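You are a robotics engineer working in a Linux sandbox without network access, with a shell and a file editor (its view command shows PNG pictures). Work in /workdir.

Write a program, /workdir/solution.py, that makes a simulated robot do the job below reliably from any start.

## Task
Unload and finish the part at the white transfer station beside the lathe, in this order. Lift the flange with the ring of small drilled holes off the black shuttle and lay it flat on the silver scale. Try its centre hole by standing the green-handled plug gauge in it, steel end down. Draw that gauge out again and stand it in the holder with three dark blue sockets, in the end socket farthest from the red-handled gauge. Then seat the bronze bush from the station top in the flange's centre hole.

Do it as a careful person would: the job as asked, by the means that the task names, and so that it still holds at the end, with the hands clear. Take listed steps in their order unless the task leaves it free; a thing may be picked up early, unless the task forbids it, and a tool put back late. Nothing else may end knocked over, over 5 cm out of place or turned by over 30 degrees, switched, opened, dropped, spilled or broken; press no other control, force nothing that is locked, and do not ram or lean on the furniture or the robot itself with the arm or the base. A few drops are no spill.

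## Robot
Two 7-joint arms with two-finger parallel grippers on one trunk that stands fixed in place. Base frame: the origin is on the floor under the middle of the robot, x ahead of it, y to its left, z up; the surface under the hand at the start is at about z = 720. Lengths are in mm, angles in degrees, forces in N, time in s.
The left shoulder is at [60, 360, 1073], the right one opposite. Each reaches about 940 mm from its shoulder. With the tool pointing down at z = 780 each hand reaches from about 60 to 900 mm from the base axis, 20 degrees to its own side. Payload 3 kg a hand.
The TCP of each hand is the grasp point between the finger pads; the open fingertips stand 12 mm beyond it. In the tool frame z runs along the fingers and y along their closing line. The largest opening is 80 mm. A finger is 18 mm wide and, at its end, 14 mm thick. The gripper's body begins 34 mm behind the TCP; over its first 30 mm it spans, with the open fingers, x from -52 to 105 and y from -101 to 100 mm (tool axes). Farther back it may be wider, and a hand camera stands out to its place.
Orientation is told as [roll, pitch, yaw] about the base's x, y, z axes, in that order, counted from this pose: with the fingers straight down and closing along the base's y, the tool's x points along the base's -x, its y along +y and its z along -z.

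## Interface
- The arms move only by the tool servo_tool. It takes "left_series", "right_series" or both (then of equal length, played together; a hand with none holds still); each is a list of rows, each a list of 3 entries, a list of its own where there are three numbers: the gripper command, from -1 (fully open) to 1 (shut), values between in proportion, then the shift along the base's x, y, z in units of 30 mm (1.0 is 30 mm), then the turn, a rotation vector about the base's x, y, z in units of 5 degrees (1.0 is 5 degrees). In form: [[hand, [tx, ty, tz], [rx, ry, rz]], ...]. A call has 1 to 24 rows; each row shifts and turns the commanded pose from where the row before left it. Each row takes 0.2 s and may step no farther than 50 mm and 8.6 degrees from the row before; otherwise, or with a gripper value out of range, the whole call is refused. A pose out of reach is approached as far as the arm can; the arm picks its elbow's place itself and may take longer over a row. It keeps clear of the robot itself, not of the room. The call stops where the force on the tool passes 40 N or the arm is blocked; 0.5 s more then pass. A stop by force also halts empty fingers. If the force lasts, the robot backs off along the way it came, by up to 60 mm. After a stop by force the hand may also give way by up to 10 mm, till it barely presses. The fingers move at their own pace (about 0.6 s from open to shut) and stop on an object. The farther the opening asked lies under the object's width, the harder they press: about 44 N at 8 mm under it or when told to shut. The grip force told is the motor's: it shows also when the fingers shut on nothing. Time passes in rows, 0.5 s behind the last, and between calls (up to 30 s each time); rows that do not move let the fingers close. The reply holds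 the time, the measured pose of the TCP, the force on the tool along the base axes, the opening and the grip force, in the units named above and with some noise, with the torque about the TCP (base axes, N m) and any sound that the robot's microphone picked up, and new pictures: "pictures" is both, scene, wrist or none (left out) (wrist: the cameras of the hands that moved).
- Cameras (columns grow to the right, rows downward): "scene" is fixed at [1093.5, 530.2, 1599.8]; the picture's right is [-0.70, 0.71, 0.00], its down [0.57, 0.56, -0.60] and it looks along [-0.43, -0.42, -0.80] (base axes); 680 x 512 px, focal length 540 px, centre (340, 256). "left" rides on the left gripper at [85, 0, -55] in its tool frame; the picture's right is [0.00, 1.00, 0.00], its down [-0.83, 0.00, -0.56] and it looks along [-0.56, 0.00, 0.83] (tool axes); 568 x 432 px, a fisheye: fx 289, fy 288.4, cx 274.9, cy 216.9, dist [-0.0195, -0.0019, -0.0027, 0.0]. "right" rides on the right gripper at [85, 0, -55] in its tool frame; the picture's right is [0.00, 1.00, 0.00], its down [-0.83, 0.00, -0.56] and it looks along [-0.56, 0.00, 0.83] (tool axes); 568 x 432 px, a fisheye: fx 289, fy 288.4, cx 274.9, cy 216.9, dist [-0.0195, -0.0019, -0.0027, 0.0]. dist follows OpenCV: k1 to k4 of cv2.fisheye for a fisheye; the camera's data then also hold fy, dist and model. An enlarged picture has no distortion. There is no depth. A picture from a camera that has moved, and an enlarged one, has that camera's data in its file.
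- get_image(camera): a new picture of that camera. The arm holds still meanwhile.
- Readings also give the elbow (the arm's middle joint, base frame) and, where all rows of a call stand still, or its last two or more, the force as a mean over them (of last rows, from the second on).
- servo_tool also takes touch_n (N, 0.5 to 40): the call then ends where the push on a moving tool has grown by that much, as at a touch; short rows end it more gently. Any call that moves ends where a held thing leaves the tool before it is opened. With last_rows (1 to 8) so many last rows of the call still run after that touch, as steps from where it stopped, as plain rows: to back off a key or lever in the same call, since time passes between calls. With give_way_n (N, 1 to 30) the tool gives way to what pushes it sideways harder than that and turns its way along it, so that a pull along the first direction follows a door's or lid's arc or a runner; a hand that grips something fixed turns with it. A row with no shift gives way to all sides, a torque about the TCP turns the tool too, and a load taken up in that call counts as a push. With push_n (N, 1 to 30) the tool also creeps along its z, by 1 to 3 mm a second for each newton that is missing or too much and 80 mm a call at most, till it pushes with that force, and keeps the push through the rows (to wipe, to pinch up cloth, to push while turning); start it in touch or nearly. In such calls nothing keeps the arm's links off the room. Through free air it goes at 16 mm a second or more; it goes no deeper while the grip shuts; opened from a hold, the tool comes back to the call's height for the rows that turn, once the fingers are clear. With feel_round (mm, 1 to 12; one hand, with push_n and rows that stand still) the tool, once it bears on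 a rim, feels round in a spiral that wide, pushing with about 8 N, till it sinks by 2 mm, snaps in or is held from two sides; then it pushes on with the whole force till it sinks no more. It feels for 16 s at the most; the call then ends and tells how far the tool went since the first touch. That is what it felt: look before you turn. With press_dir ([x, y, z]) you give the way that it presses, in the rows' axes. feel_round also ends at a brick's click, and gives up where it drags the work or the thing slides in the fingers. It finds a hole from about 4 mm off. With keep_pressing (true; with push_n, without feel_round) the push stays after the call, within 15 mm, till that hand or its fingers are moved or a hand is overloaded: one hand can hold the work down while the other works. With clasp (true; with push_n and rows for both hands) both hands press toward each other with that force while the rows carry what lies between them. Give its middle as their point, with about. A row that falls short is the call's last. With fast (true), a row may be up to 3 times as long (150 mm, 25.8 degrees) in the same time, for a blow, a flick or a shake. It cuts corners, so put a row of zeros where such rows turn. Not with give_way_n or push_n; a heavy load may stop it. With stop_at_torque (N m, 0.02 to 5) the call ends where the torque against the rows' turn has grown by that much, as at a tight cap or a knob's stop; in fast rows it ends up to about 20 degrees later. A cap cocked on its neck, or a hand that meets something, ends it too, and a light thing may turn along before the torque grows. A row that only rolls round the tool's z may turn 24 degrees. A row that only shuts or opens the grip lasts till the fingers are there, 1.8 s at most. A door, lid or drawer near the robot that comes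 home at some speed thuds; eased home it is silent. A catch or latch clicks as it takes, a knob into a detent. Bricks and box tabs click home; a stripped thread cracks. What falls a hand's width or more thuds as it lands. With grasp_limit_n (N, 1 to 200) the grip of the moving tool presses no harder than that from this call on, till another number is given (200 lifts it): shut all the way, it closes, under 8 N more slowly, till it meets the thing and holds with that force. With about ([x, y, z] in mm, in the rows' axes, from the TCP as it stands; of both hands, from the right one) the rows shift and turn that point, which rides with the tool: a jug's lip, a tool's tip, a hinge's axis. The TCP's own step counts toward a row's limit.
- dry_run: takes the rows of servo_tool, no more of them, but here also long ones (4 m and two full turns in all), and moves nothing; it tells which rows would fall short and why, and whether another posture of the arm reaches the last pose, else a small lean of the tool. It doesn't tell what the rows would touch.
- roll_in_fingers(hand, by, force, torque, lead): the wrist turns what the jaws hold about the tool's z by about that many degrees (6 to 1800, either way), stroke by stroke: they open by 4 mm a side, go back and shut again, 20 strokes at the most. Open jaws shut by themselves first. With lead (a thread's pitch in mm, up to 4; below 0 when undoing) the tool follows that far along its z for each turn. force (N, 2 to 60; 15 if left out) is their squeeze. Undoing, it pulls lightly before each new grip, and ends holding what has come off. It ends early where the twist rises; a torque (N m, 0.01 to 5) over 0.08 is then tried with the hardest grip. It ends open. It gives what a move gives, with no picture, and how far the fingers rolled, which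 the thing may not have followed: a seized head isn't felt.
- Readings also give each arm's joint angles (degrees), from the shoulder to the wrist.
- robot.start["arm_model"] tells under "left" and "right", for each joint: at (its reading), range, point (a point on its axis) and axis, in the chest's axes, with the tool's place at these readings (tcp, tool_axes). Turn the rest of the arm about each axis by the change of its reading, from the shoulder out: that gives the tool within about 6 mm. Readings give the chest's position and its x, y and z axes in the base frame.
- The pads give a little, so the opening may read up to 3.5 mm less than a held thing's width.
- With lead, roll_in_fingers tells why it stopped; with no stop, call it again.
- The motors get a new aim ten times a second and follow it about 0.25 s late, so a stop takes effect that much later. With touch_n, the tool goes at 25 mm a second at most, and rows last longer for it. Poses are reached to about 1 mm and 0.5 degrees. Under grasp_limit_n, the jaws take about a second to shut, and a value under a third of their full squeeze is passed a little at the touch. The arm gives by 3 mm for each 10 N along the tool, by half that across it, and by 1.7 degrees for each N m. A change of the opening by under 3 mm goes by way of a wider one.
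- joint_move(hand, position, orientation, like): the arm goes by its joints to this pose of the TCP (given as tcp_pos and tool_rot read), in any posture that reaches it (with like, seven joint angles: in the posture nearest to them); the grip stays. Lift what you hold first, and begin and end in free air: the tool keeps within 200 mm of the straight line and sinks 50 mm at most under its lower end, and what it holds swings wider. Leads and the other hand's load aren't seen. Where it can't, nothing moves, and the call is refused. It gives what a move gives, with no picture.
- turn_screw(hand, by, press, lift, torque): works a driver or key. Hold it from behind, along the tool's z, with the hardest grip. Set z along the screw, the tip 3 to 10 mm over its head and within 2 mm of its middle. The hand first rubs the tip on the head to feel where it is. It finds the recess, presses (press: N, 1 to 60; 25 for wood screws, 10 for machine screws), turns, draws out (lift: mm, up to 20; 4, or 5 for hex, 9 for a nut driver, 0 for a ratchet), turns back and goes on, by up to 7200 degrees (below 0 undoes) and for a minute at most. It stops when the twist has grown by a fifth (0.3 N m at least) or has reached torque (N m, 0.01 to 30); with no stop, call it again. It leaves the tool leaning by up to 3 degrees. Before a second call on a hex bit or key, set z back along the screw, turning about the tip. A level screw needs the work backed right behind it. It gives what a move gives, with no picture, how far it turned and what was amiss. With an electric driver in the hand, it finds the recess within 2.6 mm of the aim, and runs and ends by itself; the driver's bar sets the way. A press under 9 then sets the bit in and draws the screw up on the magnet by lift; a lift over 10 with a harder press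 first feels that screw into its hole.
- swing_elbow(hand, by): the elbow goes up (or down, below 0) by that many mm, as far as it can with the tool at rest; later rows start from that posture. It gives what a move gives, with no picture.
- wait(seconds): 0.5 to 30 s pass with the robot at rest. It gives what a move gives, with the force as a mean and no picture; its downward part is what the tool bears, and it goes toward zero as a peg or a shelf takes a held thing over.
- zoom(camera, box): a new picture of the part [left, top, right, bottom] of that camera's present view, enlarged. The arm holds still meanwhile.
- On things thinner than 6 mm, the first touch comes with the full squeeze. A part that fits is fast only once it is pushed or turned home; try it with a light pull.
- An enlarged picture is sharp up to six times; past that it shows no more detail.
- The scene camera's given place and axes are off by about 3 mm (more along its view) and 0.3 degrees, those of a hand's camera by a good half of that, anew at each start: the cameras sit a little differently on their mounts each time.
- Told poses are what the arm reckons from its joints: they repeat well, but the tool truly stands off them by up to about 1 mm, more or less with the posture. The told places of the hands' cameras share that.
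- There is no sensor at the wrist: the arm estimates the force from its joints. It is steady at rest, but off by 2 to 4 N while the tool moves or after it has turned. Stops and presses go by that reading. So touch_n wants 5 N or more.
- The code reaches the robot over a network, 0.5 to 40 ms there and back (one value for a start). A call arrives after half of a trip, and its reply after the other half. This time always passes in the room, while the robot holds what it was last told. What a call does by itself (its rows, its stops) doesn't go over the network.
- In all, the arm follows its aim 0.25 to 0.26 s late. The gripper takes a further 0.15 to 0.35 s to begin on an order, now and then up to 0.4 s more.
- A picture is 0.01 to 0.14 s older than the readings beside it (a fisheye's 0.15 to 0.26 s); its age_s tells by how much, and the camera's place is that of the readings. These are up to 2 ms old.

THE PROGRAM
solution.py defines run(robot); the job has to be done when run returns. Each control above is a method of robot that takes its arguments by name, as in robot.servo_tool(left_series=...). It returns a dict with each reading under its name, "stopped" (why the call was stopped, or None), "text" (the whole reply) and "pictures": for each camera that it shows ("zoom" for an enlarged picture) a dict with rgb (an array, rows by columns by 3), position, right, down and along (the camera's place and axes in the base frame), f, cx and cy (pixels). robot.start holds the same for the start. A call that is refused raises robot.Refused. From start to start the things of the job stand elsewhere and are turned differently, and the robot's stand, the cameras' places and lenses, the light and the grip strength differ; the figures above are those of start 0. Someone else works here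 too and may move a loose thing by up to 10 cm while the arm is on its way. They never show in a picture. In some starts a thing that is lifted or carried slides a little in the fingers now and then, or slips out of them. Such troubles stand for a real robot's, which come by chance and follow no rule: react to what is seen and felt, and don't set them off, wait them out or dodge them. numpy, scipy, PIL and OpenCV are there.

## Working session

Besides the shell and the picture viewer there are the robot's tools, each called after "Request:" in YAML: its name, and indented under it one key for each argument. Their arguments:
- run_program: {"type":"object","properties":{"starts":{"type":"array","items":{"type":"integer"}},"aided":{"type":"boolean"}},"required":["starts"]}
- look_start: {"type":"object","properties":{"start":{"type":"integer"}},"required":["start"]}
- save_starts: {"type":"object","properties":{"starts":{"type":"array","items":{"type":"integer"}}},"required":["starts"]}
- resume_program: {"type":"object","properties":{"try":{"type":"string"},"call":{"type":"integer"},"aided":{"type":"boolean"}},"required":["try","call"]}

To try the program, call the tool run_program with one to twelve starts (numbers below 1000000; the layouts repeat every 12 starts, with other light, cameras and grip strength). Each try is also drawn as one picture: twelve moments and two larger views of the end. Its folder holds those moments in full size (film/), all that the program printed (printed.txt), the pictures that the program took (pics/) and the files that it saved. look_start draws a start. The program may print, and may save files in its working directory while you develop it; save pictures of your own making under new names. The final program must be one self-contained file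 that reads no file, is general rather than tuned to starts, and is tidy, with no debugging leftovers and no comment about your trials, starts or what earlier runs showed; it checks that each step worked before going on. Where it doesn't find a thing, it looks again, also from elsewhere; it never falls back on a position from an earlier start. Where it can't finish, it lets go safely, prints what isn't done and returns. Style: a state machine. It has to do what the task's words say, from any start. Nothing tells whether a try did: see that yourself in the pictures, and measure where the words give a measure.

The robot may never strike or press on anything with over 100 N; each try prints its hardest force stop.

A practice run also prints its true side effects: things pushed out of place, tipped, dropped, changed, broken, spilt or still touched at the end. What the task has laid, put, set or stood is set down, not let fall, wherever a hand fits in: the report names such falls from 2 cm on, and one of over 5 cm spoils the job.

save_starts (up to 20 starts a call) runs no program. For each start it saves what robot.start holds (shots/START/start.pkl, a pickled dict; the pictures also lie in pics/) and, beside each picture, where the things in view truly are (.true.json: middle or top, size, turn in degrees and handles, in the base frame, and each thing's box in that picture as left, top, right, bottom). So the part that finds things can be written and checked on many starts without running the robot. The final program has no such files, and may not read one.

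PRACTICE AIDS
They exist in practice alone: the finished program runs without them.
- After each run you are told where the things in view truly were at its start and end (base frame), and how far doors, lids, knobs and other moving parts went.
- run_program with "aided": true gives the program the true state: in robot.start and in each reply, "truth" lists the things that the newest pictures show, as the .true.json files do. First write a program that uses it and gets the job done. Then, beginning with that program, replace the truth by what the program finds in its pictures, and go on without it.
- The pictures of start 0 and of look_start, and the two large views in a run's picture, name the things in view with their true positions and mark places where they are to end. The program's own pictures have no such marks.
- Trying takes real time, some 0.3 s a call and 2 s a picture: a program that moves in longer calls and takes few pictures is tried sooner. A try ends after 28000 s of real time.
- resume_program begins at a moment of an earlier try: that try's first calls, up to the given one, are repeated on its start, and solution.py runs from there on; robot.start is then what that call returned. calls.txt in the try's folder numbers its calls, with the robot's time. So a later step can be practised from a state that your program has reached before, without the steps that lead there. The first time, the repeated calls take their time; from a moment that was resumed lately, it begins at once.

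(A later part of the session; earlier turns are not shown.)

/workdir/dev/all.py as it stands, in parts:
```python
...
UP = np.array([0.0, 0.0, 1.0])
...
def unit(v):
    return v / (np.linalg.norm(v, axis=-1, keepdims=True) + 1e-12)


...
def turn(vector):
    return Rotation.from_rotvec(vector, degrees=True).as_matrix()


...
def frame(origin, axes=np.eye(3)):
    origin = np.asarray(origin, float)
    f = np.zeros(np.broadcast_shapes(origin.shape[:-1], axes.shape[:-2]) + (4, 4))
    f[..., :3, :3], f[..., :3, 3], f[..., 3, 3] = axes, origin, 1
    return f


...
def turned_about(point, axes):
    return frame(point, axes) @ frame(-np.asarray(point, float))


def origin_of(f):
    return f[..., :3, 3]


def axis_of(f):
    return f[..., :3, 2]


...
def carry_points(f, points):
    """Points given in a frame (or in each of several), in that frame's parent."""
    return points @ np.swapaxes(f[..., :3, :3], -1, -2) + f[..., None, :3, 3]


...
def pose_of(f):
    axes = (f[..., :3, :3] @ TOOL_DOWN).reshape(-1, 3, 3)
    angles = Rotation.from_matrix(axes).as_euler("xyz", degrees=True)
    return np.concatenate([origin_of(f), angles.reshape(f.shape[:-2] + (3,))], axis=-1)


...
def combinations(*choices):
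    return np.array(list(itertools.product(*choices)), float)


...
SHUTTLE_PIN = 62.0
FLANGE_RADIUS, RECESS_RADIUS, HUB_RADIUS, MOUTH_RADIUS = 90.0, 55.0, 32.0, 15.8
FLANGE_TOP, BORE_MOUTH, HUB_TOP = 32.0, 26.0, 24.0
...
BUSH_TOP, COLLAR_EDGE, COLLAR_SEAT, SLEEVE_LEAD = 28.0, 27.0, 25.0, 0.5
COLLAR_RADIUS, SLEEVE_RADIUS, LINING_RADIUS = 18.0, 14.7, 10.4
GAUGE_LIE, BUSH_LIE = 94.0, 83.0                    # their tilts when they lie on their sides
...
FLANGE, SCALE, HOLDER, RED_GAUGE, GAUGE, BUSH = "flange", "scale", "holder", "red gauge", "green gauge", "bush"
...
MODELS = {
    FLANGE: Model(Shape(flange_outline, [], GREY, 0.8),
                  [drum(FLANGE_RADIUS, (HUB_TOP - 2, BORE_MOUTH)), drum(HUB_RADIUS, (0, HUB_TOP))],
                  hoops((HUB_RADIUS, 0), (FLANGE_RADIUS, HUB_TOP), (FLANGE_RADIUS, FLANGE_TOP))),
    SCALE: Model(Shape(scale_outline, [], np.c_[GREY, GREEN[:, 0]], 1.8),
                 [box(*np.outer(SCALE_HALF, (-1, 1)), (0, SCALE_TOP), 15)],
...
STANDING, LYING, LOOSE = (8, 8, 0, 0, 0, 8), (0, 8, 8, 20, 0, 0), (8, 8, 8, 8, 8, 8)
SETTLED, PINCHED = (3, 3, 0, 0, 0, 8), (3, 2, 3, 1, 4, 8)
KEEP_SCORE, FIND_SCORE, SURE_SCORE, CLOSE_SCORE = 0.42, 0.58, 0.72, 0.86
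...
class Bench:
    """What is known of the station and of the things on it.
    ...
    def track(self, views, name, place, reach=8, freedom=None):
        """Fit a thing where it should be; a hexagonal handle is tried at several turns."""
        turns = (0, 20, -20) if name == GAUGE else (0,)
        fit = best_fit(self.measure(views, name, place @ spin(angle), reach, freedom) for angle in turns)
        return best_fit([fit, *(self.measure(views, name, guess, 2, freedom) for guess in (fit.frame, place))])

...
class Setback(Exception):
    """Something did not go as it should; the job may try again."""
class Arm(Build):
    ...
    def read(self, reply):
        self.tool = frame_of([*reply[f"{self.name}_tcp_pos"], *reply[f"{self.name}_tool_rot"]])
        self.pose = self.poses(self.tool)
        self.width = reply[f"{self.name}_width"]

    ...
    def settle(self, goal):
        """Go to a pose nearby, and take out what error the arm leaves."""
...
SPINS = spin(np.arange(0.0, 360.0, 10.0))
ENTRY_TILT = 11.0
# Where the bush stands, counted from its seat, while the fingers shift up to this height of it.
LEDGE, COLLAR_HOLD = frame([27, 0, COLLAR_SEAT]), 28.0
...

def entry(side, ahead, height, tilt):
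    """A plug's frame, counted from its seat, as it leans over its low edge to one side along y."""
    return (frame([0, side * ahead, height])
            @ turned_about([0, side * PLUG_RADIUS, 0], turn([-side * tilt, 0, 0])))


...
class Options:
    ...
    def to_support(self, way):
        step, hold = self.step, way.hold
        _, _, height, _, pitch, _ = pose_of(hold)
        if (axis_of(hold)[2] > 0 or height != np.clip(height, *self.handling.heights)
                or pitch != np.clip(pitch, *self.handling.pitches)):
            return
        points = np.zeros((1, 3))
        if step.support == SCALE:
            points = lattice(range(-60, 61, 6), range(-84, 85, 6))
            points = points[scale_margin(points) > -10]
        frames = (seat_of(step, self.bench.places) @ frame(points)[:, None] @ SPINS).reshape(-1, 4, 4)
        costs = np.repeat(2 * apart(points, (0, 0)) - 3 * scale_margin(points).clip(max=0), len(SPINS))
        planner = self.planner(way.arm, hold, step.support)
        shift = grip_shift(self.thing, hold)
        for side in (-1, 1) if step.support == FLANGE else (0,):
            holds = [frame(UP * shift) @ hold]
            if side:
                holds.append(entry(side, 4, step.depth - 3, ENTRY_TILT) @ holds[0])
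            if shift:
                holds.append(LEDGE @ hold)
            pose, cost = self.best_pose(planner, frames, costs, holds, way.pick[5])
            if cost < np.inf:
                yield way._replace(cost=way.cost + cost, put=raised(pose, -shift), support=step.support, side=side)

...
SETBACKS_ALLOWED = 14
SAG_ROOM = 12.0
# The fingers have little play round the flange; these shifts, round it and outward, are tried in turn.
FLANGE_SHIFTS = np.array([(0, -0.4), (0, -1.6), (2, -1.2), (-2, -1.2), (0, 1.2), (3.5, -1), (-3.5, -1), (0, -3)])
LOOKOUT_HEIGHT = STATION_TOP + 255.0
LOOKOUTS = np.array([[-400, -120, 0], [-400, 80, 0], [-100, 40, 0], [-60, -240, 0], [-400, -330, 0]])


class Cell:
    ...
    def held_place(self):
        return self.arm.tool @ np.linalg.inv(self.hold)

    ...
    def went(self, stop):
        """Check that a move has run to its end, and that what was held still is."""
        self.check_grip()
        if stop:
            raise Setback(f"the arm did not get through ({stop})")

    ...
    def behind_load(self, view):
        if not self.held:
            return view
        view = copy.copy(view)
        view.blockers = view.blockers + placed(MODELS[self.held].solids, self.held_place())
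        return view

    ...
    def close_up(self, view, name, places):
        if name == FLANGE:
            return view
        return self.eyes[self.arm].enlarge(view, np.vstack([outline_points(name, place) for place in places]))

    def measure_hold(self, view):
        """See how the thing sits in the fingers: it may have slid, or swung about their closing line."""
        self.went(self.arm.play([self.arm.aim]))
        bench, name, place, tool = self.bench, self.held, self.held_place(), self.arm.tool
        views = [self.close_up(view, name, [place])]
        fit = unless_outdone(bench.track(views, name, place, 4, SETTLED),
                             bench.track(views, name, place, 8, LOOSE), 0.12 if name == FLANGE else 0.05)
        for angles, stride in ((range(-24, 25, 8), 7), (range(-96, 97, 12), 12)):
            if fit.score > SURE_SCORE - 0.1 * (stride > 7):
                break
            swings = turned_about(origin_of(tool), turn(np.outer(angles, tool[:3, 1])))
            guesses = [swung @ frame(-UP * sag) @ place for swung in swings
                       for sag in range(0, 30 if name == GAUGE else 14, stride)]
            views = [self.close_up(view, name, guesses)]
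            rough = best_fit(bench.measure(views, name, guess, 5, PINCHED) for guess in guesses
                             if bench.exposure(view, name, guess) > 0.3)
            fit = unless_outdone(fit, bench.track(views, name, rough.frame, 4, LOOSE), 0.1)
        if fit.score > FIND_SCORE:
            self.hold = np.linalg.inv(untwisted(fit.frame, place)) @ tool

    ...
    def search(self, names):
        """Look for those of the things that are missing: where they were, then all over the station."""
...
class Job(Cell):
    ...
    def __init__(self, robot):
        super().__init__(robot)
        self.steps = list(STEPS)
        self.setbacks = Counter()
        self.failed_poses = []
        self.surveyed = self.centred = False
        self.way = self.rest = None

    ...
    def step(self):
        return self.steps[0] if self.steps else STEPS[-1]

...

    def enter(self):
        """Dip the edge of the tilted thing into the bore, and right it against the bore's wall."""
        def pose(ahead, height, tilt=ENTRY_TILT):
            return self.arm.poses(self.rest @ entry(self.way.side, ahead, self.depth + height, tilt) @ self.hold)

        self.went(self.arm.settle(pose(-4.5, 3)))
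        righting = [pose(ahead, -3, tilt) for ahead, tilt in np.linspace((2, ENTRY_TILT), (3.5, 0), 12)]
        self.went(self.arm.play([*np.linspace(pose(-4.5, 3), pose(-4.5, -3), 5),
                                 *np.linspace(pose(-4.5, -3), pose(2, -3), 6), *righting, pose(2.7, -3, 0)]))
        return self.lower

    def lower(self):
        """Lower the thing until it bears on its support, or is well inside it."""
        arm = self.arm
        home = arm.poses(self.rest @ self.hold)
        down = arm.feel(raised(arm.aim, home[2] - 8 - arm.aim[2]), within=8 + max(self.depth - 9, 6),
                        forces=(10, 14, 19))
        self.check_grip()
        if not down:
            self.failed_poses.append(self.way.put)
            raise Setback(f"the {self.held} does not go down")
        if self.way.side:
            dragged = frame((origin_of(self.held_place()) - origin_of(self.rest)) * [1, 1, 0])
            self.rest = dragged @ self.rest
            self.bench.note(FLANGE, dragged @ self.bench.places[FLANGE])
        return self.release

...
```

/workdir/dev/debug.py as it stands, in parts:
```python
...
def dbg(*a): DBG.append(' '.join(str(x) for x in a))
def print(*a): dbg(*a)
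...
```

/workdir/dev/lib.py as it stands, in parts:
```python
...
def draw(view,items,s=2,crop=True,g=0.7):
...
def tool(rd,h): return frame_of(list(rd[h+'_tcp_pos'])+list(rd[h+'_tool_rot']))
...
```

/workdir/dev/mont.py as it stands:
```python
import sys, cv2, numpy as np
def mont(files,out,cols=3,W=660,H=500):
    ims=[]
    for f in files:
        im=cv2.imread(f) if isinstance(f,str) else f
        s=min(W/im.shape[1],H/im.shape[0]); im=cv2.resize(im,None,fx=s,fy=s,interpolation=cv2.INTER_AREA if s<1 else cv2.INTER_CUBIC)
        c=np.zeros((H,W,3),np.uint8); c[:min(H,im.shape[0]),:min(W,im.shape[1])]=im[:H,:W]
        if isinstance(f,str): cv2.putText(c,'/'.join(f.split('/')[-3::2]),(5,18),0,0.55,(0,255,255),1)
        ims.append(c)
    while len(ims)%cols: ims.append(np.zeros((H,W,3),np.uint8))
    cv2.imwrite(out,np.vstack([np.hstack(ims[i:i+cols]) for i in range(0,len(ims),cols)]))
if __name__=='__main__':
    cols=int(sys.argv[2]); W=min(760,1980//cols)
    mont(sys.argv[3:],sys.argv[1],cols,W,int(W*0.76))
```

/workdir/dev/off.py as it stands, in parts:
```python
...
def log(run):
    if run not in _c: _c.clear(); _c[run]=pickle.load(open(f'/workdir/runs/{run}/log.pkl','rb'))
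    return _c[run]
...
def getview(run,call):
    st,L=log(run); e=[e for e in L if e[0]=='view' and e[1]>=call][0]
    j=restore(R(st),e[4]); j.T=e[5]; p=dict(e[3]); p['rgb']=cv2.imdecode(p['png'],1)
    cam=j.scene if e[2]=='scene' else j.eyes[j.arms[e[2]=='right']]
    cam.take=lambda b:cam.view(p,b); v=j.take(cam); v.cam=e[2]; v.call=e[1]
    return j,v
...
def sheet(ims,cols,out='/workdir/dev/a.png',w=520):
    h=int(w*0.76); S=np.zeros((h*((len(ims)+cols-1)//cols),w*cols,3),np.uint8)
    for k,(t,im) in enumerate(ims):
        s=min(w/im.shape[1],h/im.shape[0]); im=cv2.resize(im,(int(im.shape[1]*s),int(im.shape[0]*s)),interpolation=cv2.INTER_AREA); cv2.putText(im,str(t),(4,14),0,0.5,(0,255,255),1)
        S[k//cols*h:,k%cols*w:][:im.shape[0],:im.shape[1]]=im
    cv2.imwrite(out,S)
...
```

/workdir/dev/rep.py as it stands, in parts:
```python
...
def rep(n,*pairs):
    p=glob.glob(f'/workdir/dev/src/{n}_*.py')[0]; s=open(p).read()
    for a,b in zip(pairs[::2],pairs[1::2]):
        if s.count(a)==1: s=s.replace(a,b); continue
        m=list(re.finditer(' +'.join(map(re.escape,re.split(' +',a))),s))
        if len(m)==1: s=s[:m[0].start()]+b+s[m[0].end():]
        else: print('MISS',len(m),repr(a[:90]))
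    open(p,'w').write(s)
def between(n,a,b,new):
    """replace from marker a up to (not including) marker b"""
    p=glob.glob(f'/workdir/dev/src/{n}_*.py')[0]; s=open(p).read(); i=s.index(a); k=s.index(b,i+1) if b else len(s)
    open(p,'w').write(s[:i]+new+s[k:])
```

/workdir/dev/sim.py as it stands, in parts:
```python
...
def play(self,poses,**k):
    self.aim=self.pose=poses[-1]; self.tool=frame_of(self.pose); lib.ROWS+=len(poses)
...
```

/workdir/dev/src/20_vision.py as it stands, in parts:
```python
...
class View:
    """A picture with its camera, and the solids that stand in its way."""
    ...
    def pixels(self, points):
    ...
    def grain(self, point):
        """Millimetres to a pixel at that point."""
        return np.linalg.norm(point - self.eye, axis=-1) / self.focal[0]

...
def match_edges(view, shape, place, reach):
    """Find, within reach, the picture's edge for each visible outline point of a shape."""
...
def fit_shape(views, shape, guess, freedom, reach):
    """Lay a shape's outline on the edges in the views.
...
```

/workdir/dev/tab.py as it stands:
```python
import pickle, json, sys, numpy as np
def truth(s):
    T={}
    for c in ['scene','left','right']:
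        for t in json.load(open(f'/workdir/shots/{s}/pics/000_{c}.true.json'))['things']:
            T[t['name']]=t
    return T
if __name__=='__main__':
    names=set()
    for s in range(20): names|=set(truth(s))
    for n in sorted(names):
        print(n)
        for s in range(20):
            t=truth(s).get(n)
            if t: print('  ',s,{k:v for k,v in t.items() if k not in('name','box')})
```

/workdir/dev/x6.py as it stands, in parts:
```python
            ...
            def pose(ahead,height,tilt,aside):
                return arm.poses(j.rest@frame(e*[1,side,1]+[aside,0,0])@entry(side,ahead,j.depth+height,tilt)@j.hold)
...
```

```bash
cd /workdir/dev && cat > t41.py <<'E'
from off import *
import re,glob,os
S=[]
for run in sorted(os.listdir('/workdir/runs')):
    if run[:3] not in('019','020'): continue
    for l in open(f'/workdir/runs/{run}/dbg.txt'):
        m=re.search(r'hold #(\d+).*bush \[([^\]]*)\] tilt (\S+) err \[([^\]]*)\]',l)
        if m and 780<float(m[2].split()[2])<786 and abs(float(m[4].split()[2]))<3:
            j,v=getview(run,int(m[1])); S.append((run,v.call,v,j.held_place(),j.arm.tool,np.array(j.T['bronze bush']['centre'])))
import lib
pickle.dump([(r,c,v.__dict__,p,t,tc) for r,c,v,p,t,tc in S],open('bushviews.pkl','wb'))
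ims=[]
for r,c,v,p,t,tc in S[1::5][:6]:
    f=Bench.track(j.bench,[v],BUSH,p,4,SETTLED); ims.append((f'{r} {c}',draw(v,[(MODELS[BUSH].shape,f.frame)],2)))
sheet(ims,3)
print(len(S))
E
python3 t41.py
```

```text
30
```

View /workdir/dev/a.png

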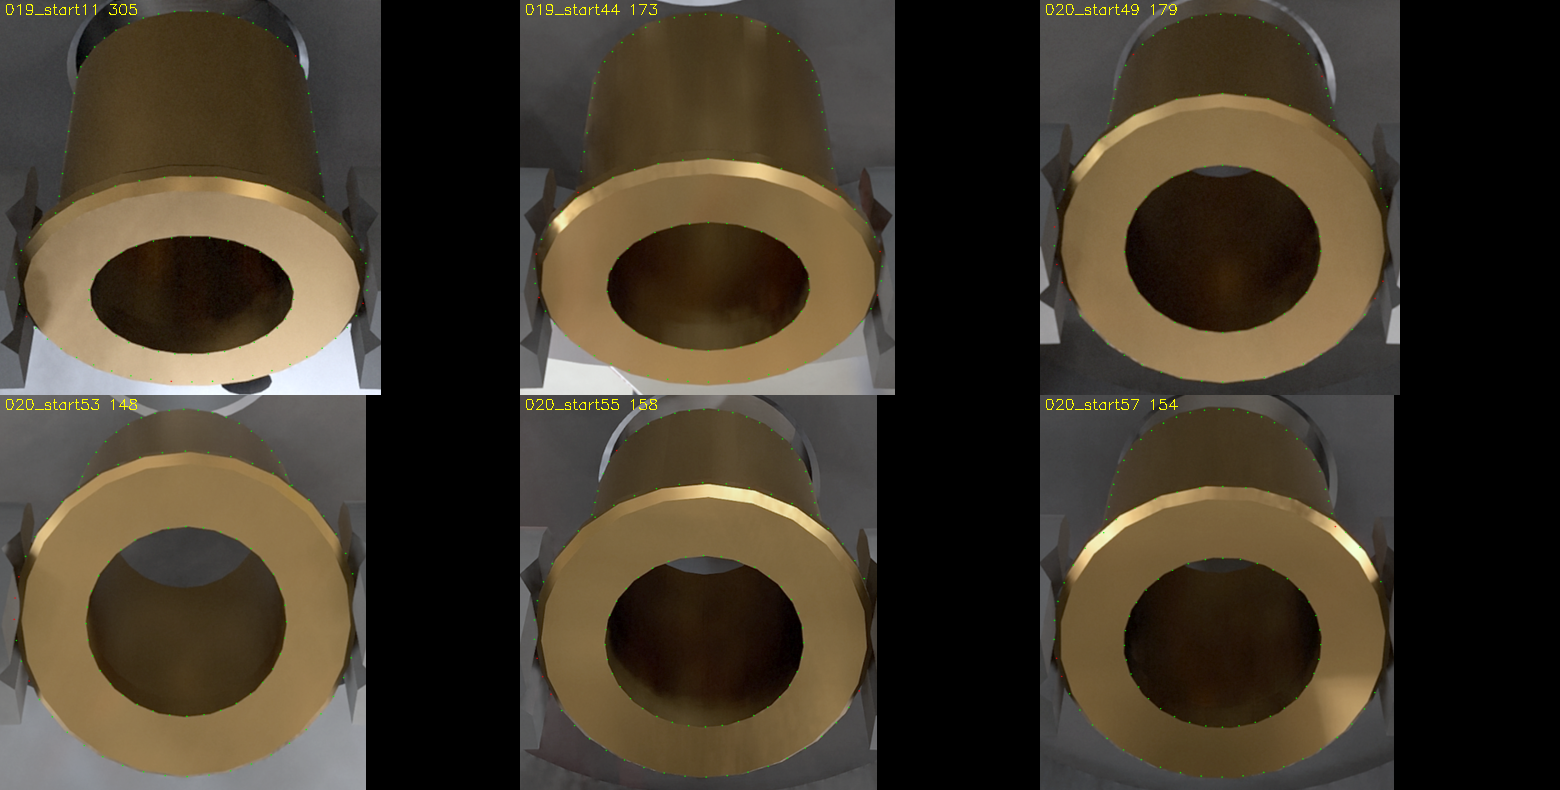

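```bash
cd /workdir/dev && sed -n '/^def match_edges/,/^def nudged/p' src/20_vision.py | tail -22; cat > t42.py <<'E'
from off import *
import lib
S=pickle.load(open('bushviews.pkl','rb')); b=Bench(); acc={}; E=[]
for r,c,d,p,t,tc in S:
    v=View.__new__(View); v.__dict__=d
    f=fit_shape([v],MODELS[BUSH].shape,p,SETTLED,2); l=fit_shape([v],MODELS[BUSH].shape,f.frame,LOOSE,2)
    yaw=pose_of(t)[5]; R=turn(UP*yaw)
    E.append(np.r_[pose_of(t)[4],(carry_points(f.frame,UP[None]*14)[0]-tc)@R,(carry_points(l.frame,UP[None]*14)[0]-tc)@R,(axis_of(l.frame)@R)[0]*57])
    m=match_edges(v,MODELS[BUSH].shape,f.frame,0.8); g=v.grain(origin_of(p))
    w=carry_points(f.frame,m.points); out=unit(v.pixels(carry_points(f.frame,m.points*[1.01,1.01,1]))-v.pixels(w))
    for q,wq,mi,n,o in zip(m.points,w,m.misses,m.normals,out):
        rr=np.hypot(*q[:2]); part='lining' if rr<12 else 'collar' if rr>17 else 'foot' if q[2]<1 else 'flank'
        x=((wq-origin_of(f.frame))@R)[0]/rr; sec='near' if x<-.7 else 'far' if x>.7 else 'side' if abs(x)<.4 else None
        if sec and abs(mi*g)<0.7: acc.setdefault((part,sec),[]).append(mi*g*np.sign(n@o))
for k in sorted(acc): print(k,len(acc[k]),'%.2f %.2f'%(np.median(acc[k]),np.std(acc[k])))
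E=np.array(E); print(E.mean(0),E.std(0)); print(E[E[:,0]<12].mean(0),(E[:,0]<12).sum())
E
python3 t42.py
```

```text
    span = float(np.clip(reach / np.median(view.grain(points)), 2.0, 40.0))
    steps = np.arange(-np.ceil(span) - 1.5, np.ceil(span) + 1.6, 0.5)
    line = pixels[:, None] + steps[:, None] * normals[:, None]
    profile = sum(view.sample(line + k * tangents[:, None]) for k in (-1.5, 0, 1.5)) / 3
    change = (profile[:, 4:] - profile[:, :-4]) @ shape.channels
    steps = steps[2:-2]
    shade = outline[:, 6:]
    strength = np.where(shade == 0, np.linalg.norm(change, axis=-1), shade * change[..., 0])
    before, middle, after = strength[:, :-2], strength[:, 1:-1], strength[:, 2:]
    peaks = (middle >= before) & (middle > after) & (middle > 1.5)
    merit = peaks * np.sqrt(middle.clip(0)) * np.exp(-0.7 * (steps[1:-1] / span) ** 2)
    best = np.arange(len(points)), merit.argmax(axis=1)
    bend = np.minimum(before[best] - 2 * middle[best] + after[best], -1e-6)
    misses = steps[1:-1][best[1]] + np.clip(0.25 * (before[best] - after[best]) / bend, -0.5, 0.5)
    found = pixels + misses[:, None] * normals
    ends = view.sample(found[:, None] + np.array([[-2.0], [2.0]]) * tangents[:, None]) @ shape.channels
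    askew = np.linalg.norm(ends[:, 1] - ends[:, 0], axis=-1) / 2 / middle[best].clip(1e-3)
    weights = peaks[best] * np.clip(middle[best] / 5.0, 0, 1) * np.clip(2.2 - 2 * askew, 0, 1)
    return Match(view, outline[:, :3], normals, found, misses, weights)


def nudged(place, change):
('collar', 'far') 359 -0.02 0.18
('collar', 'near') 418 -0.12 0.21
('collar', 'side') 272 -0.15 0.34
('flank', 'near') 6 0.18 0.08
('flank', 'side') 217 0.24 0.17
('foot', 'near') 359 0.12 0.18
('foot', 'side') 118 0.15 0.17
('lining', 'far') 261 -0.00 0.16
('lining', 'near') 279 -0.07 0.16
('lining', 'side') 290 -0.04 0.14
[16.1  0.8  0.3 -0.4  0.7  0.3 -0.4 -1.5] [11.5  0.8  0.9  0.4  1.   0.9  0.4 10.2]
[-4.7  0.4  0.  -0.3 -0.3  0.   0.1  0.4] 6
```

```bash
cd /workdir/dev && cat > t43.py <<'E'
from off import *
import re,os,lib
if not os.path.exists('flviews.pkl'):
  S=[]
  for run in sorted(os.listdir('/workdir/runs')):
    if run[:3] not in('016','017','019','020'): continue
    L=open(f'/workdir/runs/{run}/dbg.txt').read().split('\n')
    for l,l2 in zip(L,L[1:]):
        m=re.search(r'hold #(\d+).*(bush|gauge) \[([^\]]*)\] tilt (\S+) err \[([^\]]*)\]',l)
        if m and 'inspect' in l2 and 'flange' in l2 and abs(float(m[5].split()[2]))<3:
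            st,LL=log(run); c=max(e[1] for e in LL if e[0]=='call' and e[2]=='get_image' and e[1]<=int(m[1]))
            j,v=getview(run,c); j2,z=getview(run,c+1)
            if 'drilled flange' in j.T: S.append((run,c,j.behind_load(v).__dict__,j.bench.places[FLANGE],j.arm.tool,np.array(j.T['drilled flange']['centre']),m[2]))
  for s in S: s[2].pop('hsv',0); s[2]['rgb']=s[2]['rgb'].astype(np.float16)
  pickle.dump(S,open('flviews.pkl','wb'))
S=pickle.load(open('flviews.pkl','rb')); acc={}; E=[]
for r,c,d,p,t,tc,nm in S:
    v=View.__new__(View); v.__dict__=dict(d); v.rgb=v.rgb.astype(np.float32)
    f=fit_shape([v],MODELS[FLANGE].shape,frame(tc-16*UP),STANDING,5); f=fit_shape([v],MODELS[FLANGE].shape,f.frame,STANDING,2); l=fit_shape([v],MODELS[FLANGE].shape,f.frame,(8,8,3,0,0,0),2)
    yaw=pose_of(t)[5]; R=turn(UP*yaw)
    E.append(np.r_[pose_of(t)[4],(origin_of(f.frame)+16*UP-tc)@R,(origin_of(l.frame)+16*UP-tc)@R,f.score,l.score])
    m=match_edges(v,MODELS[FLANGE].shape,f.frame,1.5)
    w=carry_points(f.frame,m.points); out=v.pixels(carry_points(f.frame,m.points+unit(m.points*[1,1,0])))-v.pixels(w)
    for q,wq,mi,n,o,wt in zip(m.points,w,m.misses,m.normals,out,m.weights):
        rr=np.hypot(*q[:2]); part='mouth' if rr<20 else 'recess' if rr<60 else 'rim' if q[2]>28 else 'under'
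        x=((wq-origin_of(f.frame))@R)[0]/rr; sec='near' if x<-.7 else 'far' if x>.7 else 'side' if abs(x)<.4 else None
        if sec and wt>.5: acc.setdefault((part,sec),[]).append(mi/(n@o))
np.set_printoptions(precision=2)
for k in sorted(acc): print(k,len(acc[k]),np.percentile(acc[k],[25,50,75]))
E=np.array(E); print(len(E),E.mean(0),E.std(0))
E
python3 t43.py
```

```text
('mouth', 'far') 47 [-1.2   0.3   0.58]
('mouth', 'near') 704 [-0.7  -0.22  0.05]
('mouth', 'side') 382 [-0.47  0.05  0.3 ]
('recess', 'far') 590 [0.35 0.77 1.09]
('recess', 'near') 2443 [-0.04  0.04  0.22]
('recess', 'side') 2254 [0.16 0.41 0.81]
('rim', 'far') 257 [-1.19 -0.54 -0.  ]
('rim', 'near') 1378 [-1.15 -0.73 -0.16]
('rim', 'side') 1437 [-1.26 -0.61 -0.06]
('under', 'near') 14 [-0.93 -0.41  0.05]
129 [16.43  0.07  0.08  0.    0.03  0.11  0.84  0.7   0.7 ] [11.92  1.35  0.92  0.    1.37  0.91  0.83  0.07  0.06]
```

```bash
cd /workdir/dev && cat rep.py | head -20; grep -n "RECESS_RADIUS\|MOUTH_RADIUS\|SLEEVE_RADIUS" src/*.py | cut -c1-150; cat > p1.py <<'E'
from rep import *
rep(30,"90.0, 55.0, 32.0, 15.8","89.4, 55.4, 32.0, 15.9","18.0, 14.7, 10.4","17.9, 14.85, 10.4")
E
python3 p1.py; python3 t43.py; python3 t42.py | tail -2
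```

```text
import glob,re
def rep(n,*pairs):
    p=glob.glob(f'/workdir/dev/src/{n}_*.py')[0]; s=open(p).read()
    for a,b in zip(pairs[::2],pairs[1::2]):
        if s.count(a)==1: s=s.replace(a,b); continue
        m=list(re.finditer(' +'.join(map(re.escape,re.split(' +',a))),s))
        if len(m)==1: s=s[:m[0].start()]+b+s[m[0].end():]
        else: print('MISS',len(m),repr(a[:90]))
    open(p,'w').write(s)
def between(n,a,b,new):
    """replace from marker a up to (not including) marker b"""
    p=glob.glob(f'/workdir/dev/src/{n}_*.py')[0]; s=open(p).read(); i=s.index(a); k=s.index(b,i+1) if b else len(s)
    open(p,'w').write(s[:i]+new+s[k:])
src/30_models.py:7:FLANGE_RADIUS, RECESS_RADIUS, HUB_RADIUS, MOUTH_RADIUS = 90.0, 55.0, 32.0, 15.8
src/30_models.py:12:COLLAR_RADIUS, SLEEVE_RADIUS, LINING_RADIUS = 18.0, 14.7, 10.4
src/30_models.py:74:                      ring(RECESS_RADIUS, FLANGE_TOP, -1, 72), ring(MOUTH_RADIUS, BORE_MOUTH, 0, 24)])
src/30_models.py:91:                 near_arc(SLEEVE_RADIUS, SLEEVE_LEAD, eye)]
src/30_models.py:94:                 ring(SLEEVE_RADIUS, SLEEVE_LEAD)]
src/30_models.py:95:    return np.vstack([*rings, flanks(SLEEVE_RADIUS, (SLEEVE_LEAD, COLLAR_SEAT), eye, 8 if abs(unit(eye)[2]) > 0.5 else 20)])
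src/30_models.py:153:                hoops((SLEEVE_RADIUS, 0), (COLLAR_RADIUS, COLLAR_SEAT), (COLLAR_RADIUS, BUSH_TOP)),
('mouth', 'far') 45 [0.07 0.3  0.61]
('mouth', 'near') 704 [-0.62 -0.12  0.21]
('mouth', 'side') 378 [-0.44  0.13  0.42]
('recess', 'far') 588 [-0.06  0.19  0.48]
('recess', 'near') 2435 [-0.07 -0.    0.05]
('recess', 'side') 2246 [-0.02  0.1   0.26]
('rim', 'far') 257 [-0.84 -0.17  0.28]
('rim', 'near') 1425 [-0.37 -0.09  0.12]
('rim', 'side') 1471 [-0.93 -0.17  0.27]
('under', 'near') 19 [-0.11 -0.06  0.08]
129 [16.43  0.3   0.11  0.    0.3   0.13  0.28  0.86  0.87] [11.92  1.33  0.87  0.    1.32  0.88  0.62  0.08  0.07]
[16.1  0.8  0.3 -0.4  0.7  0.3 -0.4 -1.8] [11.5  0.9  0.9  0.4  1.   0.9  0.4 10.2]
[-4.7  0.4  0.  -0.3  0.   0.  -0.   0.1] 6
```

```bash
cd /workdir/dev && cat > p1.py <<'E'
from rep import *
rep(70,'''ENTRY_TILT = 11.0
''','''# The way into the bore: how far a plug's low edge is beyond the wall and under the mouth, and its tilt.
ENTRY_PATH = [(-5, -3, 17), (-5, 3.5, 17), (2.5, 4.5, 17), (4, 6, 11), (5.5, 6, 0), (4.7, 6, 0)]
''','''def entry(side, ahead, height, tilt):
    """A plug's frame, counted from its seat, as it leans over its low edge to one side along y."""
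    return (frame([0, side * ahead, height])
''','''def entry(side, ahead, depth, tilt):
    """A plug's frame, counted from the bore's mouth, as it leans over its low edge to one side along y."""
    return (frame([0, side * ahead, -depth])
''',"holds.append(entry(side, 4, step.depth - 3, ENTRY_TILT) @ holds[0])","holds.append(frame(UP * step.depth) @ entry(side, *ENTRY_PATH[2]) @ holds[0])")
between(80,"    def enter(self):","    def lower(self):",'''    def enter(self):
        """Dip the edge of the tilted thing into the bore, and right it against the bore's wall."""
        arm = self.arm
        mouth = self.rest @ frame([ENTRY_SHIFTS[self.entry_misses % len(ENTRY_SHIFTS)], 0, self.depth])
        stages = np.vstack([np.linspace(a, b, 9) for a, b in zip(ENTRY_PATH, ENTRY_PATH[1:])])
        poses = [arm.poses(mouth @ entry(self.way.side, *stage) @ self.hold) for stage in stages]
        self.went(arm.settle(poses[0]))
        self.went(arm.play(poses))
        if arm.pose[2] > arm.aim[2] + 2.2:
            self.entry_misses += 1
            raise Setback(f"the {self.held} stands on the edge of the bore")
        self.entry_misses = 0
        return self.lower

''')
rep(80,"LOOKOUT_HEIGHT =","ENTRY_SHIFTS = (0.0, 0.8, -0.8, 0.0, 1.6, -1.6)     # likewise for a plug, along the camera's view\nLOOKOUT_HEIGHT =",
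"        self.failed_poses = []\n","        self.failed_poses = []\n        self.entry_misses = 0\n")
between(80,"        for angles, stride in ((range","            views = [self.close_up(view, name, guesses)]",'''        for enough, slips in zip((SURE_SCORE, SURE_SCORE - 0.1), SLIPS):
            if fit.score > enough:
                break
            across = tool[:3, 1]
            guesses = [turned_about(origin_of(tool), turn(swing * across))
                       @ frame(aside * np.cross(across, UP) - sag * UP) @ place for swing, aside, sag in slips]
''')
rep(80,"SAG_ROOM = 12.0\n",'''SAG_ROOM = 12.0
# Small, then large slips of a held thing: how far it has swung, slid aside and sagged.
SLIPS = (np.vstack([combinations(range(-24, 25, 8), [0], range(-7, 29, 7)),
                    combinations((-10, 0, 10), (-12, -6, 6, 12), (-5, 0, 5))]),
         combinations(range(-96, 97, 12), (-8, 0, 8), range(-10, 21, 10)))
''')
E
python3 p1.py; cat sim.py | head -40; time python3 sim.py 0 1 2 3 4 5 6 7 8 9 10 11 2>&1 | cut -c1-170 | tail -64
```

```text
"""kinematic rehearsal of the planner on true layouts (no pictures)"""
from lib import *
import lib
np.set_printoptions(precision=0)
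class R:
    Refused=KeyError
    def __init__(s,st): s.start=st
def mkjob(s):
    j=Job(R(start(s))); j.bench.station=sframe(s); T=truth2(s)
    if s==10:
        T['gauge holder']=dict(name='',centre=[328,-8,736.5],yaw=-90,tilt=0,size=[0,0,33]); T['red plug gauge']=dict(name='',centre=[328,-66,785.5],yaw=0,tilt=0,size=[0,0,115])
    for n in MODELS: j.bench.note(n,tframe(T[NAMES[n]]))
    return j
def play(self,poses,**k):
    self.aim=self.pose=poses[-1]; self.tool=frame_of(self.pose); lib.ROWS+=len(poses)
Arm.play=play; Cell.glance=lambda *a:None; Cell.check_grip=lambda s:None; lib.ROWS=0
r0=Planner.route
VERB=True
def route(self,a,b):
    t=time.time(); r=r0(self,a,b)
    if VERB and (not r or time.time()-t>2): print('        route',self.build.name,r and ' '.join(str(np.rint(c).astype(int).tolist()) for c in r),'room %.0f'%min(self.room(self.line(a,b)).min() for a,b in zip(r,r[1:])) if r else '','(%.1fs)'%(time.time()-t))
    return r
Planner.route=route
I=lambda p:np.rint(p).astype(int).tolist()
def rehearse(j):
    middle = carry_points(j.bench.station, np.array([[-260.0, -100.0, 0.0]]))[0]
    j.engage(j.nearer_arm(middle)); j.look_over(middle, bearing(j.bench.station[:3, 0]) - 90 * j.arm.side)
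    again=0
    for _ in range(12):
        if not j.steps: return
        th=j.step.thing; t=time.time(); j.choose_way(); p=j.way; t=time.time()-t; a=j.arm
        rest=frame_of(p.put)@np.linalg.inv(p.hold); off=apart(origin_of(rest),origin_of(j.bench.places[SCALE]))
        if VERB: print('  ',th[:6],a.name,'hold',I(pose_of(p.hold)[[1,4]]),'pick',I(p.pick),'put',I(p.put),p.side,'slack',I(a.posture(np.array([p.pick,p.put])).slack),'cost %.0f'%(p.cost),'SPOT' if p.support is None else '','off %.0f'%off if th==FLANGE else '','%.1fs'%t)
        a.width=a.opening=HANDLING[th].opening
        if apart(a.pose,p.pick)>60: j.look_over(origin_of(j.bench.places[th]),p.pick[5])
        j.travel(a,raised(p.pick,HOVER)); j.held,j.hold=th,p.hold; j.bench.forget(th,p.pick[:3]); a.opening=0; a.width=HANDLING[th].widths[1]-4
        a.play([raised(p.pick,LIFT)]); j.travel(a,raised(p.put,LIFT)); j.held=None; j.bench.note(th,rest if slant(axis_of(rest))>30 else frame(origin_of(rest))); a.width=a.opening=HANDLING[th].opening
        if p.support is None: continue
        if th==FLANGE and not again:
            again=1
   green  left hold [0, 20] pick [875, 152, 830, 0, 20, -200] put [515, -51, 820, 0, 20, -95] 0 slack [27, 46] cost 3   0.2s
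   bush right hold [0, 20] pick [744, -181, 737, 0, 20, -16] put [714, 64, 737, 0, 20, 170] 0 slack [25, 22] cost 49 SPOT  2.3s
   bush left hold [0, 20] pick [714, 64, 737, 0, 20, 60] put [875, 152, 756, 0, 20, -190] -1 slack [41, 15] cost 25   0.4s
layout 1
   flange left hold [-52, 0] pick [788, 150, 803, 0, -15, -90] put [716, -81, 759, 0, 0, -126] 0 slack [39, 9] cost 87  off 32 0.5s
   flange right hold [-52, 0] pick [757, -163, 759, 0, 0, 0] put [787, -182, 759, 0, 0, 4] 0 slack [35, 39] cost 4  off 0 0.8s
   green  right hold [0, 20] pick [324, 179, 812, 0, 20, 2] put [783, -131, 830, 0, 20, -60] -1 slack [41, 28] cost 1   0.4s
   green  right hold [0, 20] pick [783, -131, 830, 0, 20, -70] put [360, 95, 820, 0, 20, 20] 0 slack [40, 43] cost 2   0.2s
   bush right hold [0, 20] pick [437, -7, 737, 0, 20, 51] put [783, -131, 756, 0, 20, -70] -1 slack [36, 31] cost 30   0.3s
layout 2
   flange left hold [-52, 0] pick [788, 50, 803, 0, -15, -90] put [706, -100, 759, 0, 0, -125] 0 slack [30, 6] cost 200  off 81 0.2s
   flange right hold [-52, 0] pick [748, -181, 759, 0, 0, 0] put [801, -245, 759, 0, 0, 5] 0 slack [32, 40] cost 4  off 0 0.7s
   green  right hold [0, 20] pick [381, 72, 812, 0, 20, 6] put [797, -194, 830, 0, 20, -70] -1 slack [39, 37] cost 2   0.4s
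   green  right hold [0, 20] pick [797, -194, 830, 0, 20, -70] put [360, -25, 820, 0, 20, 20] 0 slack [37, 36] cost 2   0.2s
   bush right hold [0, -20] pick [435, -110, 737, 0, -20, 213] put [797, -194, 756, 0, -20, 110] 1 slack [29, 29] cost 41   0.1s
layout 3
   flange left hold [52, 0] pick [806, 383, 803, 0, -15, -45] put [815, 121, 759, 0, 0, 68] 0 slack [26, 8] cost 55  off 13 0.4s
   green  left hold [0, 20] pick [356, 23, 812, 0, 20, 10] put [862, 101, 830, 0, 20, -190] -1 slack [29, 25] cost 7   0.3s
   green  left hold [0, 20] pick [862, 101, 830, 0, 20, -200] put [480, -86, 820, 0, 20, -95] 0 slack [25, 48] cost 3   0.2s
   bush right hold [0, 28] pick [733, -176, 737, 0, 28, -23] put [657, 7, 737, 0, 28, 80] 0 slack [14, 21] cost 70 SPOT  1.3s
   bush left hold [0, 20] pick [657, 7, 737, 0, 20, 80] put [862, 101, 756, 0, 20, -200] 1 slack [25, 13] cost 29   0.5s
layout 4
   flange right hold [52, 0] pick [738, -300, 803, 0, 15, 90] put [679, -549, 759, 0, 0, -88] 0 slack [37, 23] cost 6  off 0 0.4s
   green  right hold [0, 20] pick [335, -220, 812, 0, 20, 11] put [628, -551, 830, 0, 20, 10] -1 slack [26, 52] cost 3   0.4s
   green  right hold [0, 20] pick [628, -551, 830, 0, 20, 10] put [310, -364, 820, 0, 20, 10] 0 slack [52, 25] cost 3   0.2s
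   bush right hold [0, 20] pick [444, -407, 737, 0, 20, -66] put [628, -551, 756, 0, 20, -70] 1 slack [17, 40] cost 13   0.2s
layout 5
   flange right hold [52, 0] pick [738, -300, 803, 0, 15, 90] put [739, -546, 759, 0, 0, 89] 0 slack [37, 31] cost 0  off 0 0.5s
   green  right hold [0, 28] pick [375, -416, 812, 0, 28, 57] put [790, -547, 830, 0, 28, -120] -1 slack [28, 41] cost 13   0.5s
   green  right hold [0, 20] pick [790, -547, 830, 0, 20, -130] put [310, -375, 820, 0, 20, -40] 0 slack [35, 23] cost 5   0.2s
   bush right hold [0, -20] pick [303, -649, 737, 0, -20, 98] put [790, -547, 756, 0, -20, 30] -1 slack [19, 20] cost 24   0.3s
layout 6
   flange left hold [52, 0] pick [806, 383, 803, 0, -15, -45] put [832, 180, 759, 0, 0, 76] 0 slack [26, 7] cost 31  off 0 0.6s
   green  left hold [0, 20] pick [407, 36, 812, 0, 20, 24] put [882, 168, 830, 0, 20, -200] 1 slack [29, 24] cost 8   0.4s
   green  left hold [0, 20] pick [882, 168, 830, 0, 20, -190] put [457, -18, 820, 0, 20, -95] 0 slack [24, 40] cost 4   0.2s
   bush left hold [0, -12] pick [658, -46, 737, 0, -12, -57] put [717, 32, 737, 0, -12, -70] 0 slack [15, 22] cost 55 SPOT  1.9s
   bush left hold [0, 20] pick [717, 32, 737, 0, 20, 50] put [882, 168, 756, 0, 20, -190] -1 slack [38, 12] cost 23   0.3s
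layout 7
   flange left hold [52, 0] pick [806, 383, 803, 0, -15, -45] put [828, 175, 759, 0, 0, 79] 0 slack [26, 10] cost 127  off 52 0.7s
   green  left hold [0, 20] pick [324, 58, 812, 0, 20, -6] put [878, 165, 830, 0, 20, -200] 1 slack [29, 27] cost 6   0.4s
   green  left hold [0, 20] pick [878, 165, 830, 0, 20, -200] put [468, -29, 820, 0, 20, -95] 0 slack [27, 41] cost 3   0.2s
   bush left hold [0, 20] pick [395, 19, 737, 0, 20, -146] put [878, 165, 756, 0, 20, -190] -1 slack [13, 15] cost 28   0.2s
layout 8
   flange left hold [-52, 0] pick [788, 150, 803, 0, -15, -90] put [713, -81, 759, 0, 0, -124] 0 slack [39, 11] cost 19  off 0 0.6s
   green  right hold [0, 20] pick [357, 176, 812, 0, 20, 4] put [756, -110, 830, 0, 20, -50] -1 slack [44, 38] cost 5   0.5s
   green  right hold [0, 20] pick [756, -110, 830, 0, 20, -50] put [360, 106, 820, 0, 20, 20] 0 slack [38, 44] cost 1   0.3s
   bush right hold [0, 28] pick [390, -195, 737, 0, 28, -50] put [756, -110, 756, 0, 28, -70] -1 slack [22, 46] cost 21   0.2s
layout 9
   flange left hold [52, 0] pick [806, 383, 803, 0, -15, -45] put [794, 150, 759, 0, 0, 18] 0 slack [26, 35] cost 2  off 0 0.5s
   green  left hold [0, 20] pick [356, 100, 812, 0, 20, -3] put [810, 101, 830, 0, 20, -120] -1 slack [29, 21] cost 7   0.4s
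   green  left hold [0, 20] pick [810, 101, 830, 0, 20, -130] put [468, -29, 820, 0, 20, -95] 0 slack [32, 41] cost 1   0.2s
   bush left hold [0, -12] pick [603, -47, 737, 0, -12, -90] put [810, 101, 756, 0, -12, -30] -1 slack [17, 27] cost 30   0.3s
layout 10
   flange left hold [-52, 0] pick [788, 150, 803, 0, -15, -90] put [684, -2, 759, 0, 0, -141] 0 slack [39, 34] cost 1  off 0 0.5s
   green  left hold [0, 20] pick [350, 192, 812, 0, 20, -51] put [716, -42, 830, 0, 20, -120] -1 slack [27, 30] cost 4   0.9s
   green  left hold [0, 20] pick [716, -42, 830, 0, 20, -120] put [328, 50, 820, 0, 20, -100] 0 slack [30, 29] cost 0   0.6s
   bush right hold [0, 28] pick [599, -205, 737, 0, 28, -76] put [716, -42, 756, 0, 28, -60] -1 slack [27, 48] cost 24   0.3s
layout 11
   flange left hold [-52, 0] pick [788, 150, 803, 0, -15, -90] put [726, -62, 759, 0, 0, -126] 0 slack [39, 11] cost 96  off 38 0.6s
   flange right hold [-52, 0] pick [767, -144, 759, 0, 0, 0] put [802, -167, 759, 0, 0, 4] 0 slack [37, 33] cost 4  off 0 0.8s
   green  right hold [0, 20] pick [357, 186, 812, 0, 20, 1] put [798, -116, 830, 0, 20, 110] 1 slack [44, 26] cost 4   0.4s
   green  right hold [0, 20] pick [798, -116, 830, 0, 20, 120] put [360, 111, 820, 0, 20, 120] 0 slack [38, 38] cost 0   0.2s
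   bush left hold [0, -20] pick [437, -166, 737, 0, -20, -259] put [550, -10, 737, 0, -20, -170] 0 slack [11, 42] cost 64 SPOT  1.1s
   bush right hold [0, 20] pick [550, -10, 737, 0, 20, 20] put [798, -116, 756, 0, 20, -80] -1 slack [46, 25] cost 19   0.3s
real	0m49.308s
user	0m49.066s
sys	0m0.421s
```

```bash
cd /workdir/dev && cat t40.py | head -30; python3 t40.py $(cd ../runs; ls -d 016* 017* 019* 020*) 2>&1 | cut -c1-260 | tail -32
```

```text
import glob,re,sys
for f in sorted(glob.glob('/workdir/runs/*/dbg.txt')):
    run=f.split('/')[-2]; out=[]; last=None; st=''; inj=False
    for l in open(f):
        m=re.match(r'== #(\d+) t=(\d+) cpu=\d+ (\w+) \[(.*?) ->.*at \[(.*?)\]',l)
        if m:
            st=m.group(3); th=m.group(4); z=float(m.group(5).split()[2])
            if st=='lift': last=None; z0=z; out.append('|'+th[0].upper())
        if 'INJECT' in l: out.append('inj')
        m=re.match(r'\s+hold #(\d+) \[(.*?)\]',l)
        if m:
            h=[float(x) for x in m.group(2).split()]
            ref=last or {'f':21,'g':92,'b':17}[th[0]]
            if abs(h[2]-ref)>3.5: out.append('%s:%+.0f'%(st[:2],h[2]-ref))
            last=h[2]
        if 'left the tool' in l and '#' in l:
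            zz=float(re.search(r'\[(.*?)\]',l).group(1).split()[2]); out.append('%s:OUT(%+.0f)'%(st[:2],zz-z0))
    if any(':' in o for o in out): print(run,' '.join(out))
016_start28 |F |G |G li:+10 |B li:+11
016_start30 |F |G |G li:-4 al:+27 |G
016_start31 |F |G |G |B li:+16
016_start32 |F |G |G |B li:+14
016_start33 |F |F |G |G |B li:+16
016_start34 |F |G |G |B li:+14
017_start37 |F |F |G inj |G li:+14 |G inj |G |B li:+14 inj
017_start38 |F |F |G inj |G |G inj |G sw:OUT(-31) ca:+24 |G |B li:+14 inj |B li:+14
017_start40 |F |G inj |G |G inj |G al:-4 |B li:OUT(+43) |B li:+10 inj |B li:+14
017_start42 |F |G inj |G li:+14 |G |G inj |G |B li:+13 |B li:OUT(+45) |B li:-10
017_start44 |F |G inj |G ca:OUT(+92) |G |G inj |G |B li:OUT(+46) |B li:OUT(+44) |B li:OUT(+43)
018_start28 :OUT(-44)
019_start11 |F |F ca:OUT(+54) |F |G |G ca:OUT(+51) |G li:-75 |G |B |B al:+7
019_start30 |F |G |G |B |B al:+12
019_start42 |F |G |G |B al:+11
019_start44 |F |G |G |B al:+8
020_start48 |F |G li:+28 |G li:+15 |G |B li:+13 |B |B |B |B al:+11
020_start49 |F |F |G |G |B al:+11
020_start50 |F |F li:OUT(+33) |F |G |G |B al:+11
020_start51 |F li:OUT(+40) |F |G ca:OUT(+78) |G li:-75 al:-5 sw:OUT(+18) sw:OUT(+41)
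020_start52 |F |G |G |B al:+8
020_start53 |F |G |G |B al:+11
020_start55 |F |G |G |B al:+11 |B li:+10 |B al:+12 |B li:+15
020_start57 |F |G |G |B al:+12
020_start58 |F |G |G |G li:-75 |G |G |B al:+12
020_start59 |F |F |G |G |B |B li:OUT(+47) |B li:-18 |B li:+11 |B li:+10 |B li:OUT(+28) |B li:+10 |B li:+11 |B li:+10 |B li:+10 |B li:OUT(+55) |B li:+10 |B li:-18 ca:OUT(+168)
023_start55 :+11
025_start55 :+11
027_start55 :+11 :+4
028_start55 :+10
029_start55 :+10
030_start55 :+10 :+4
```

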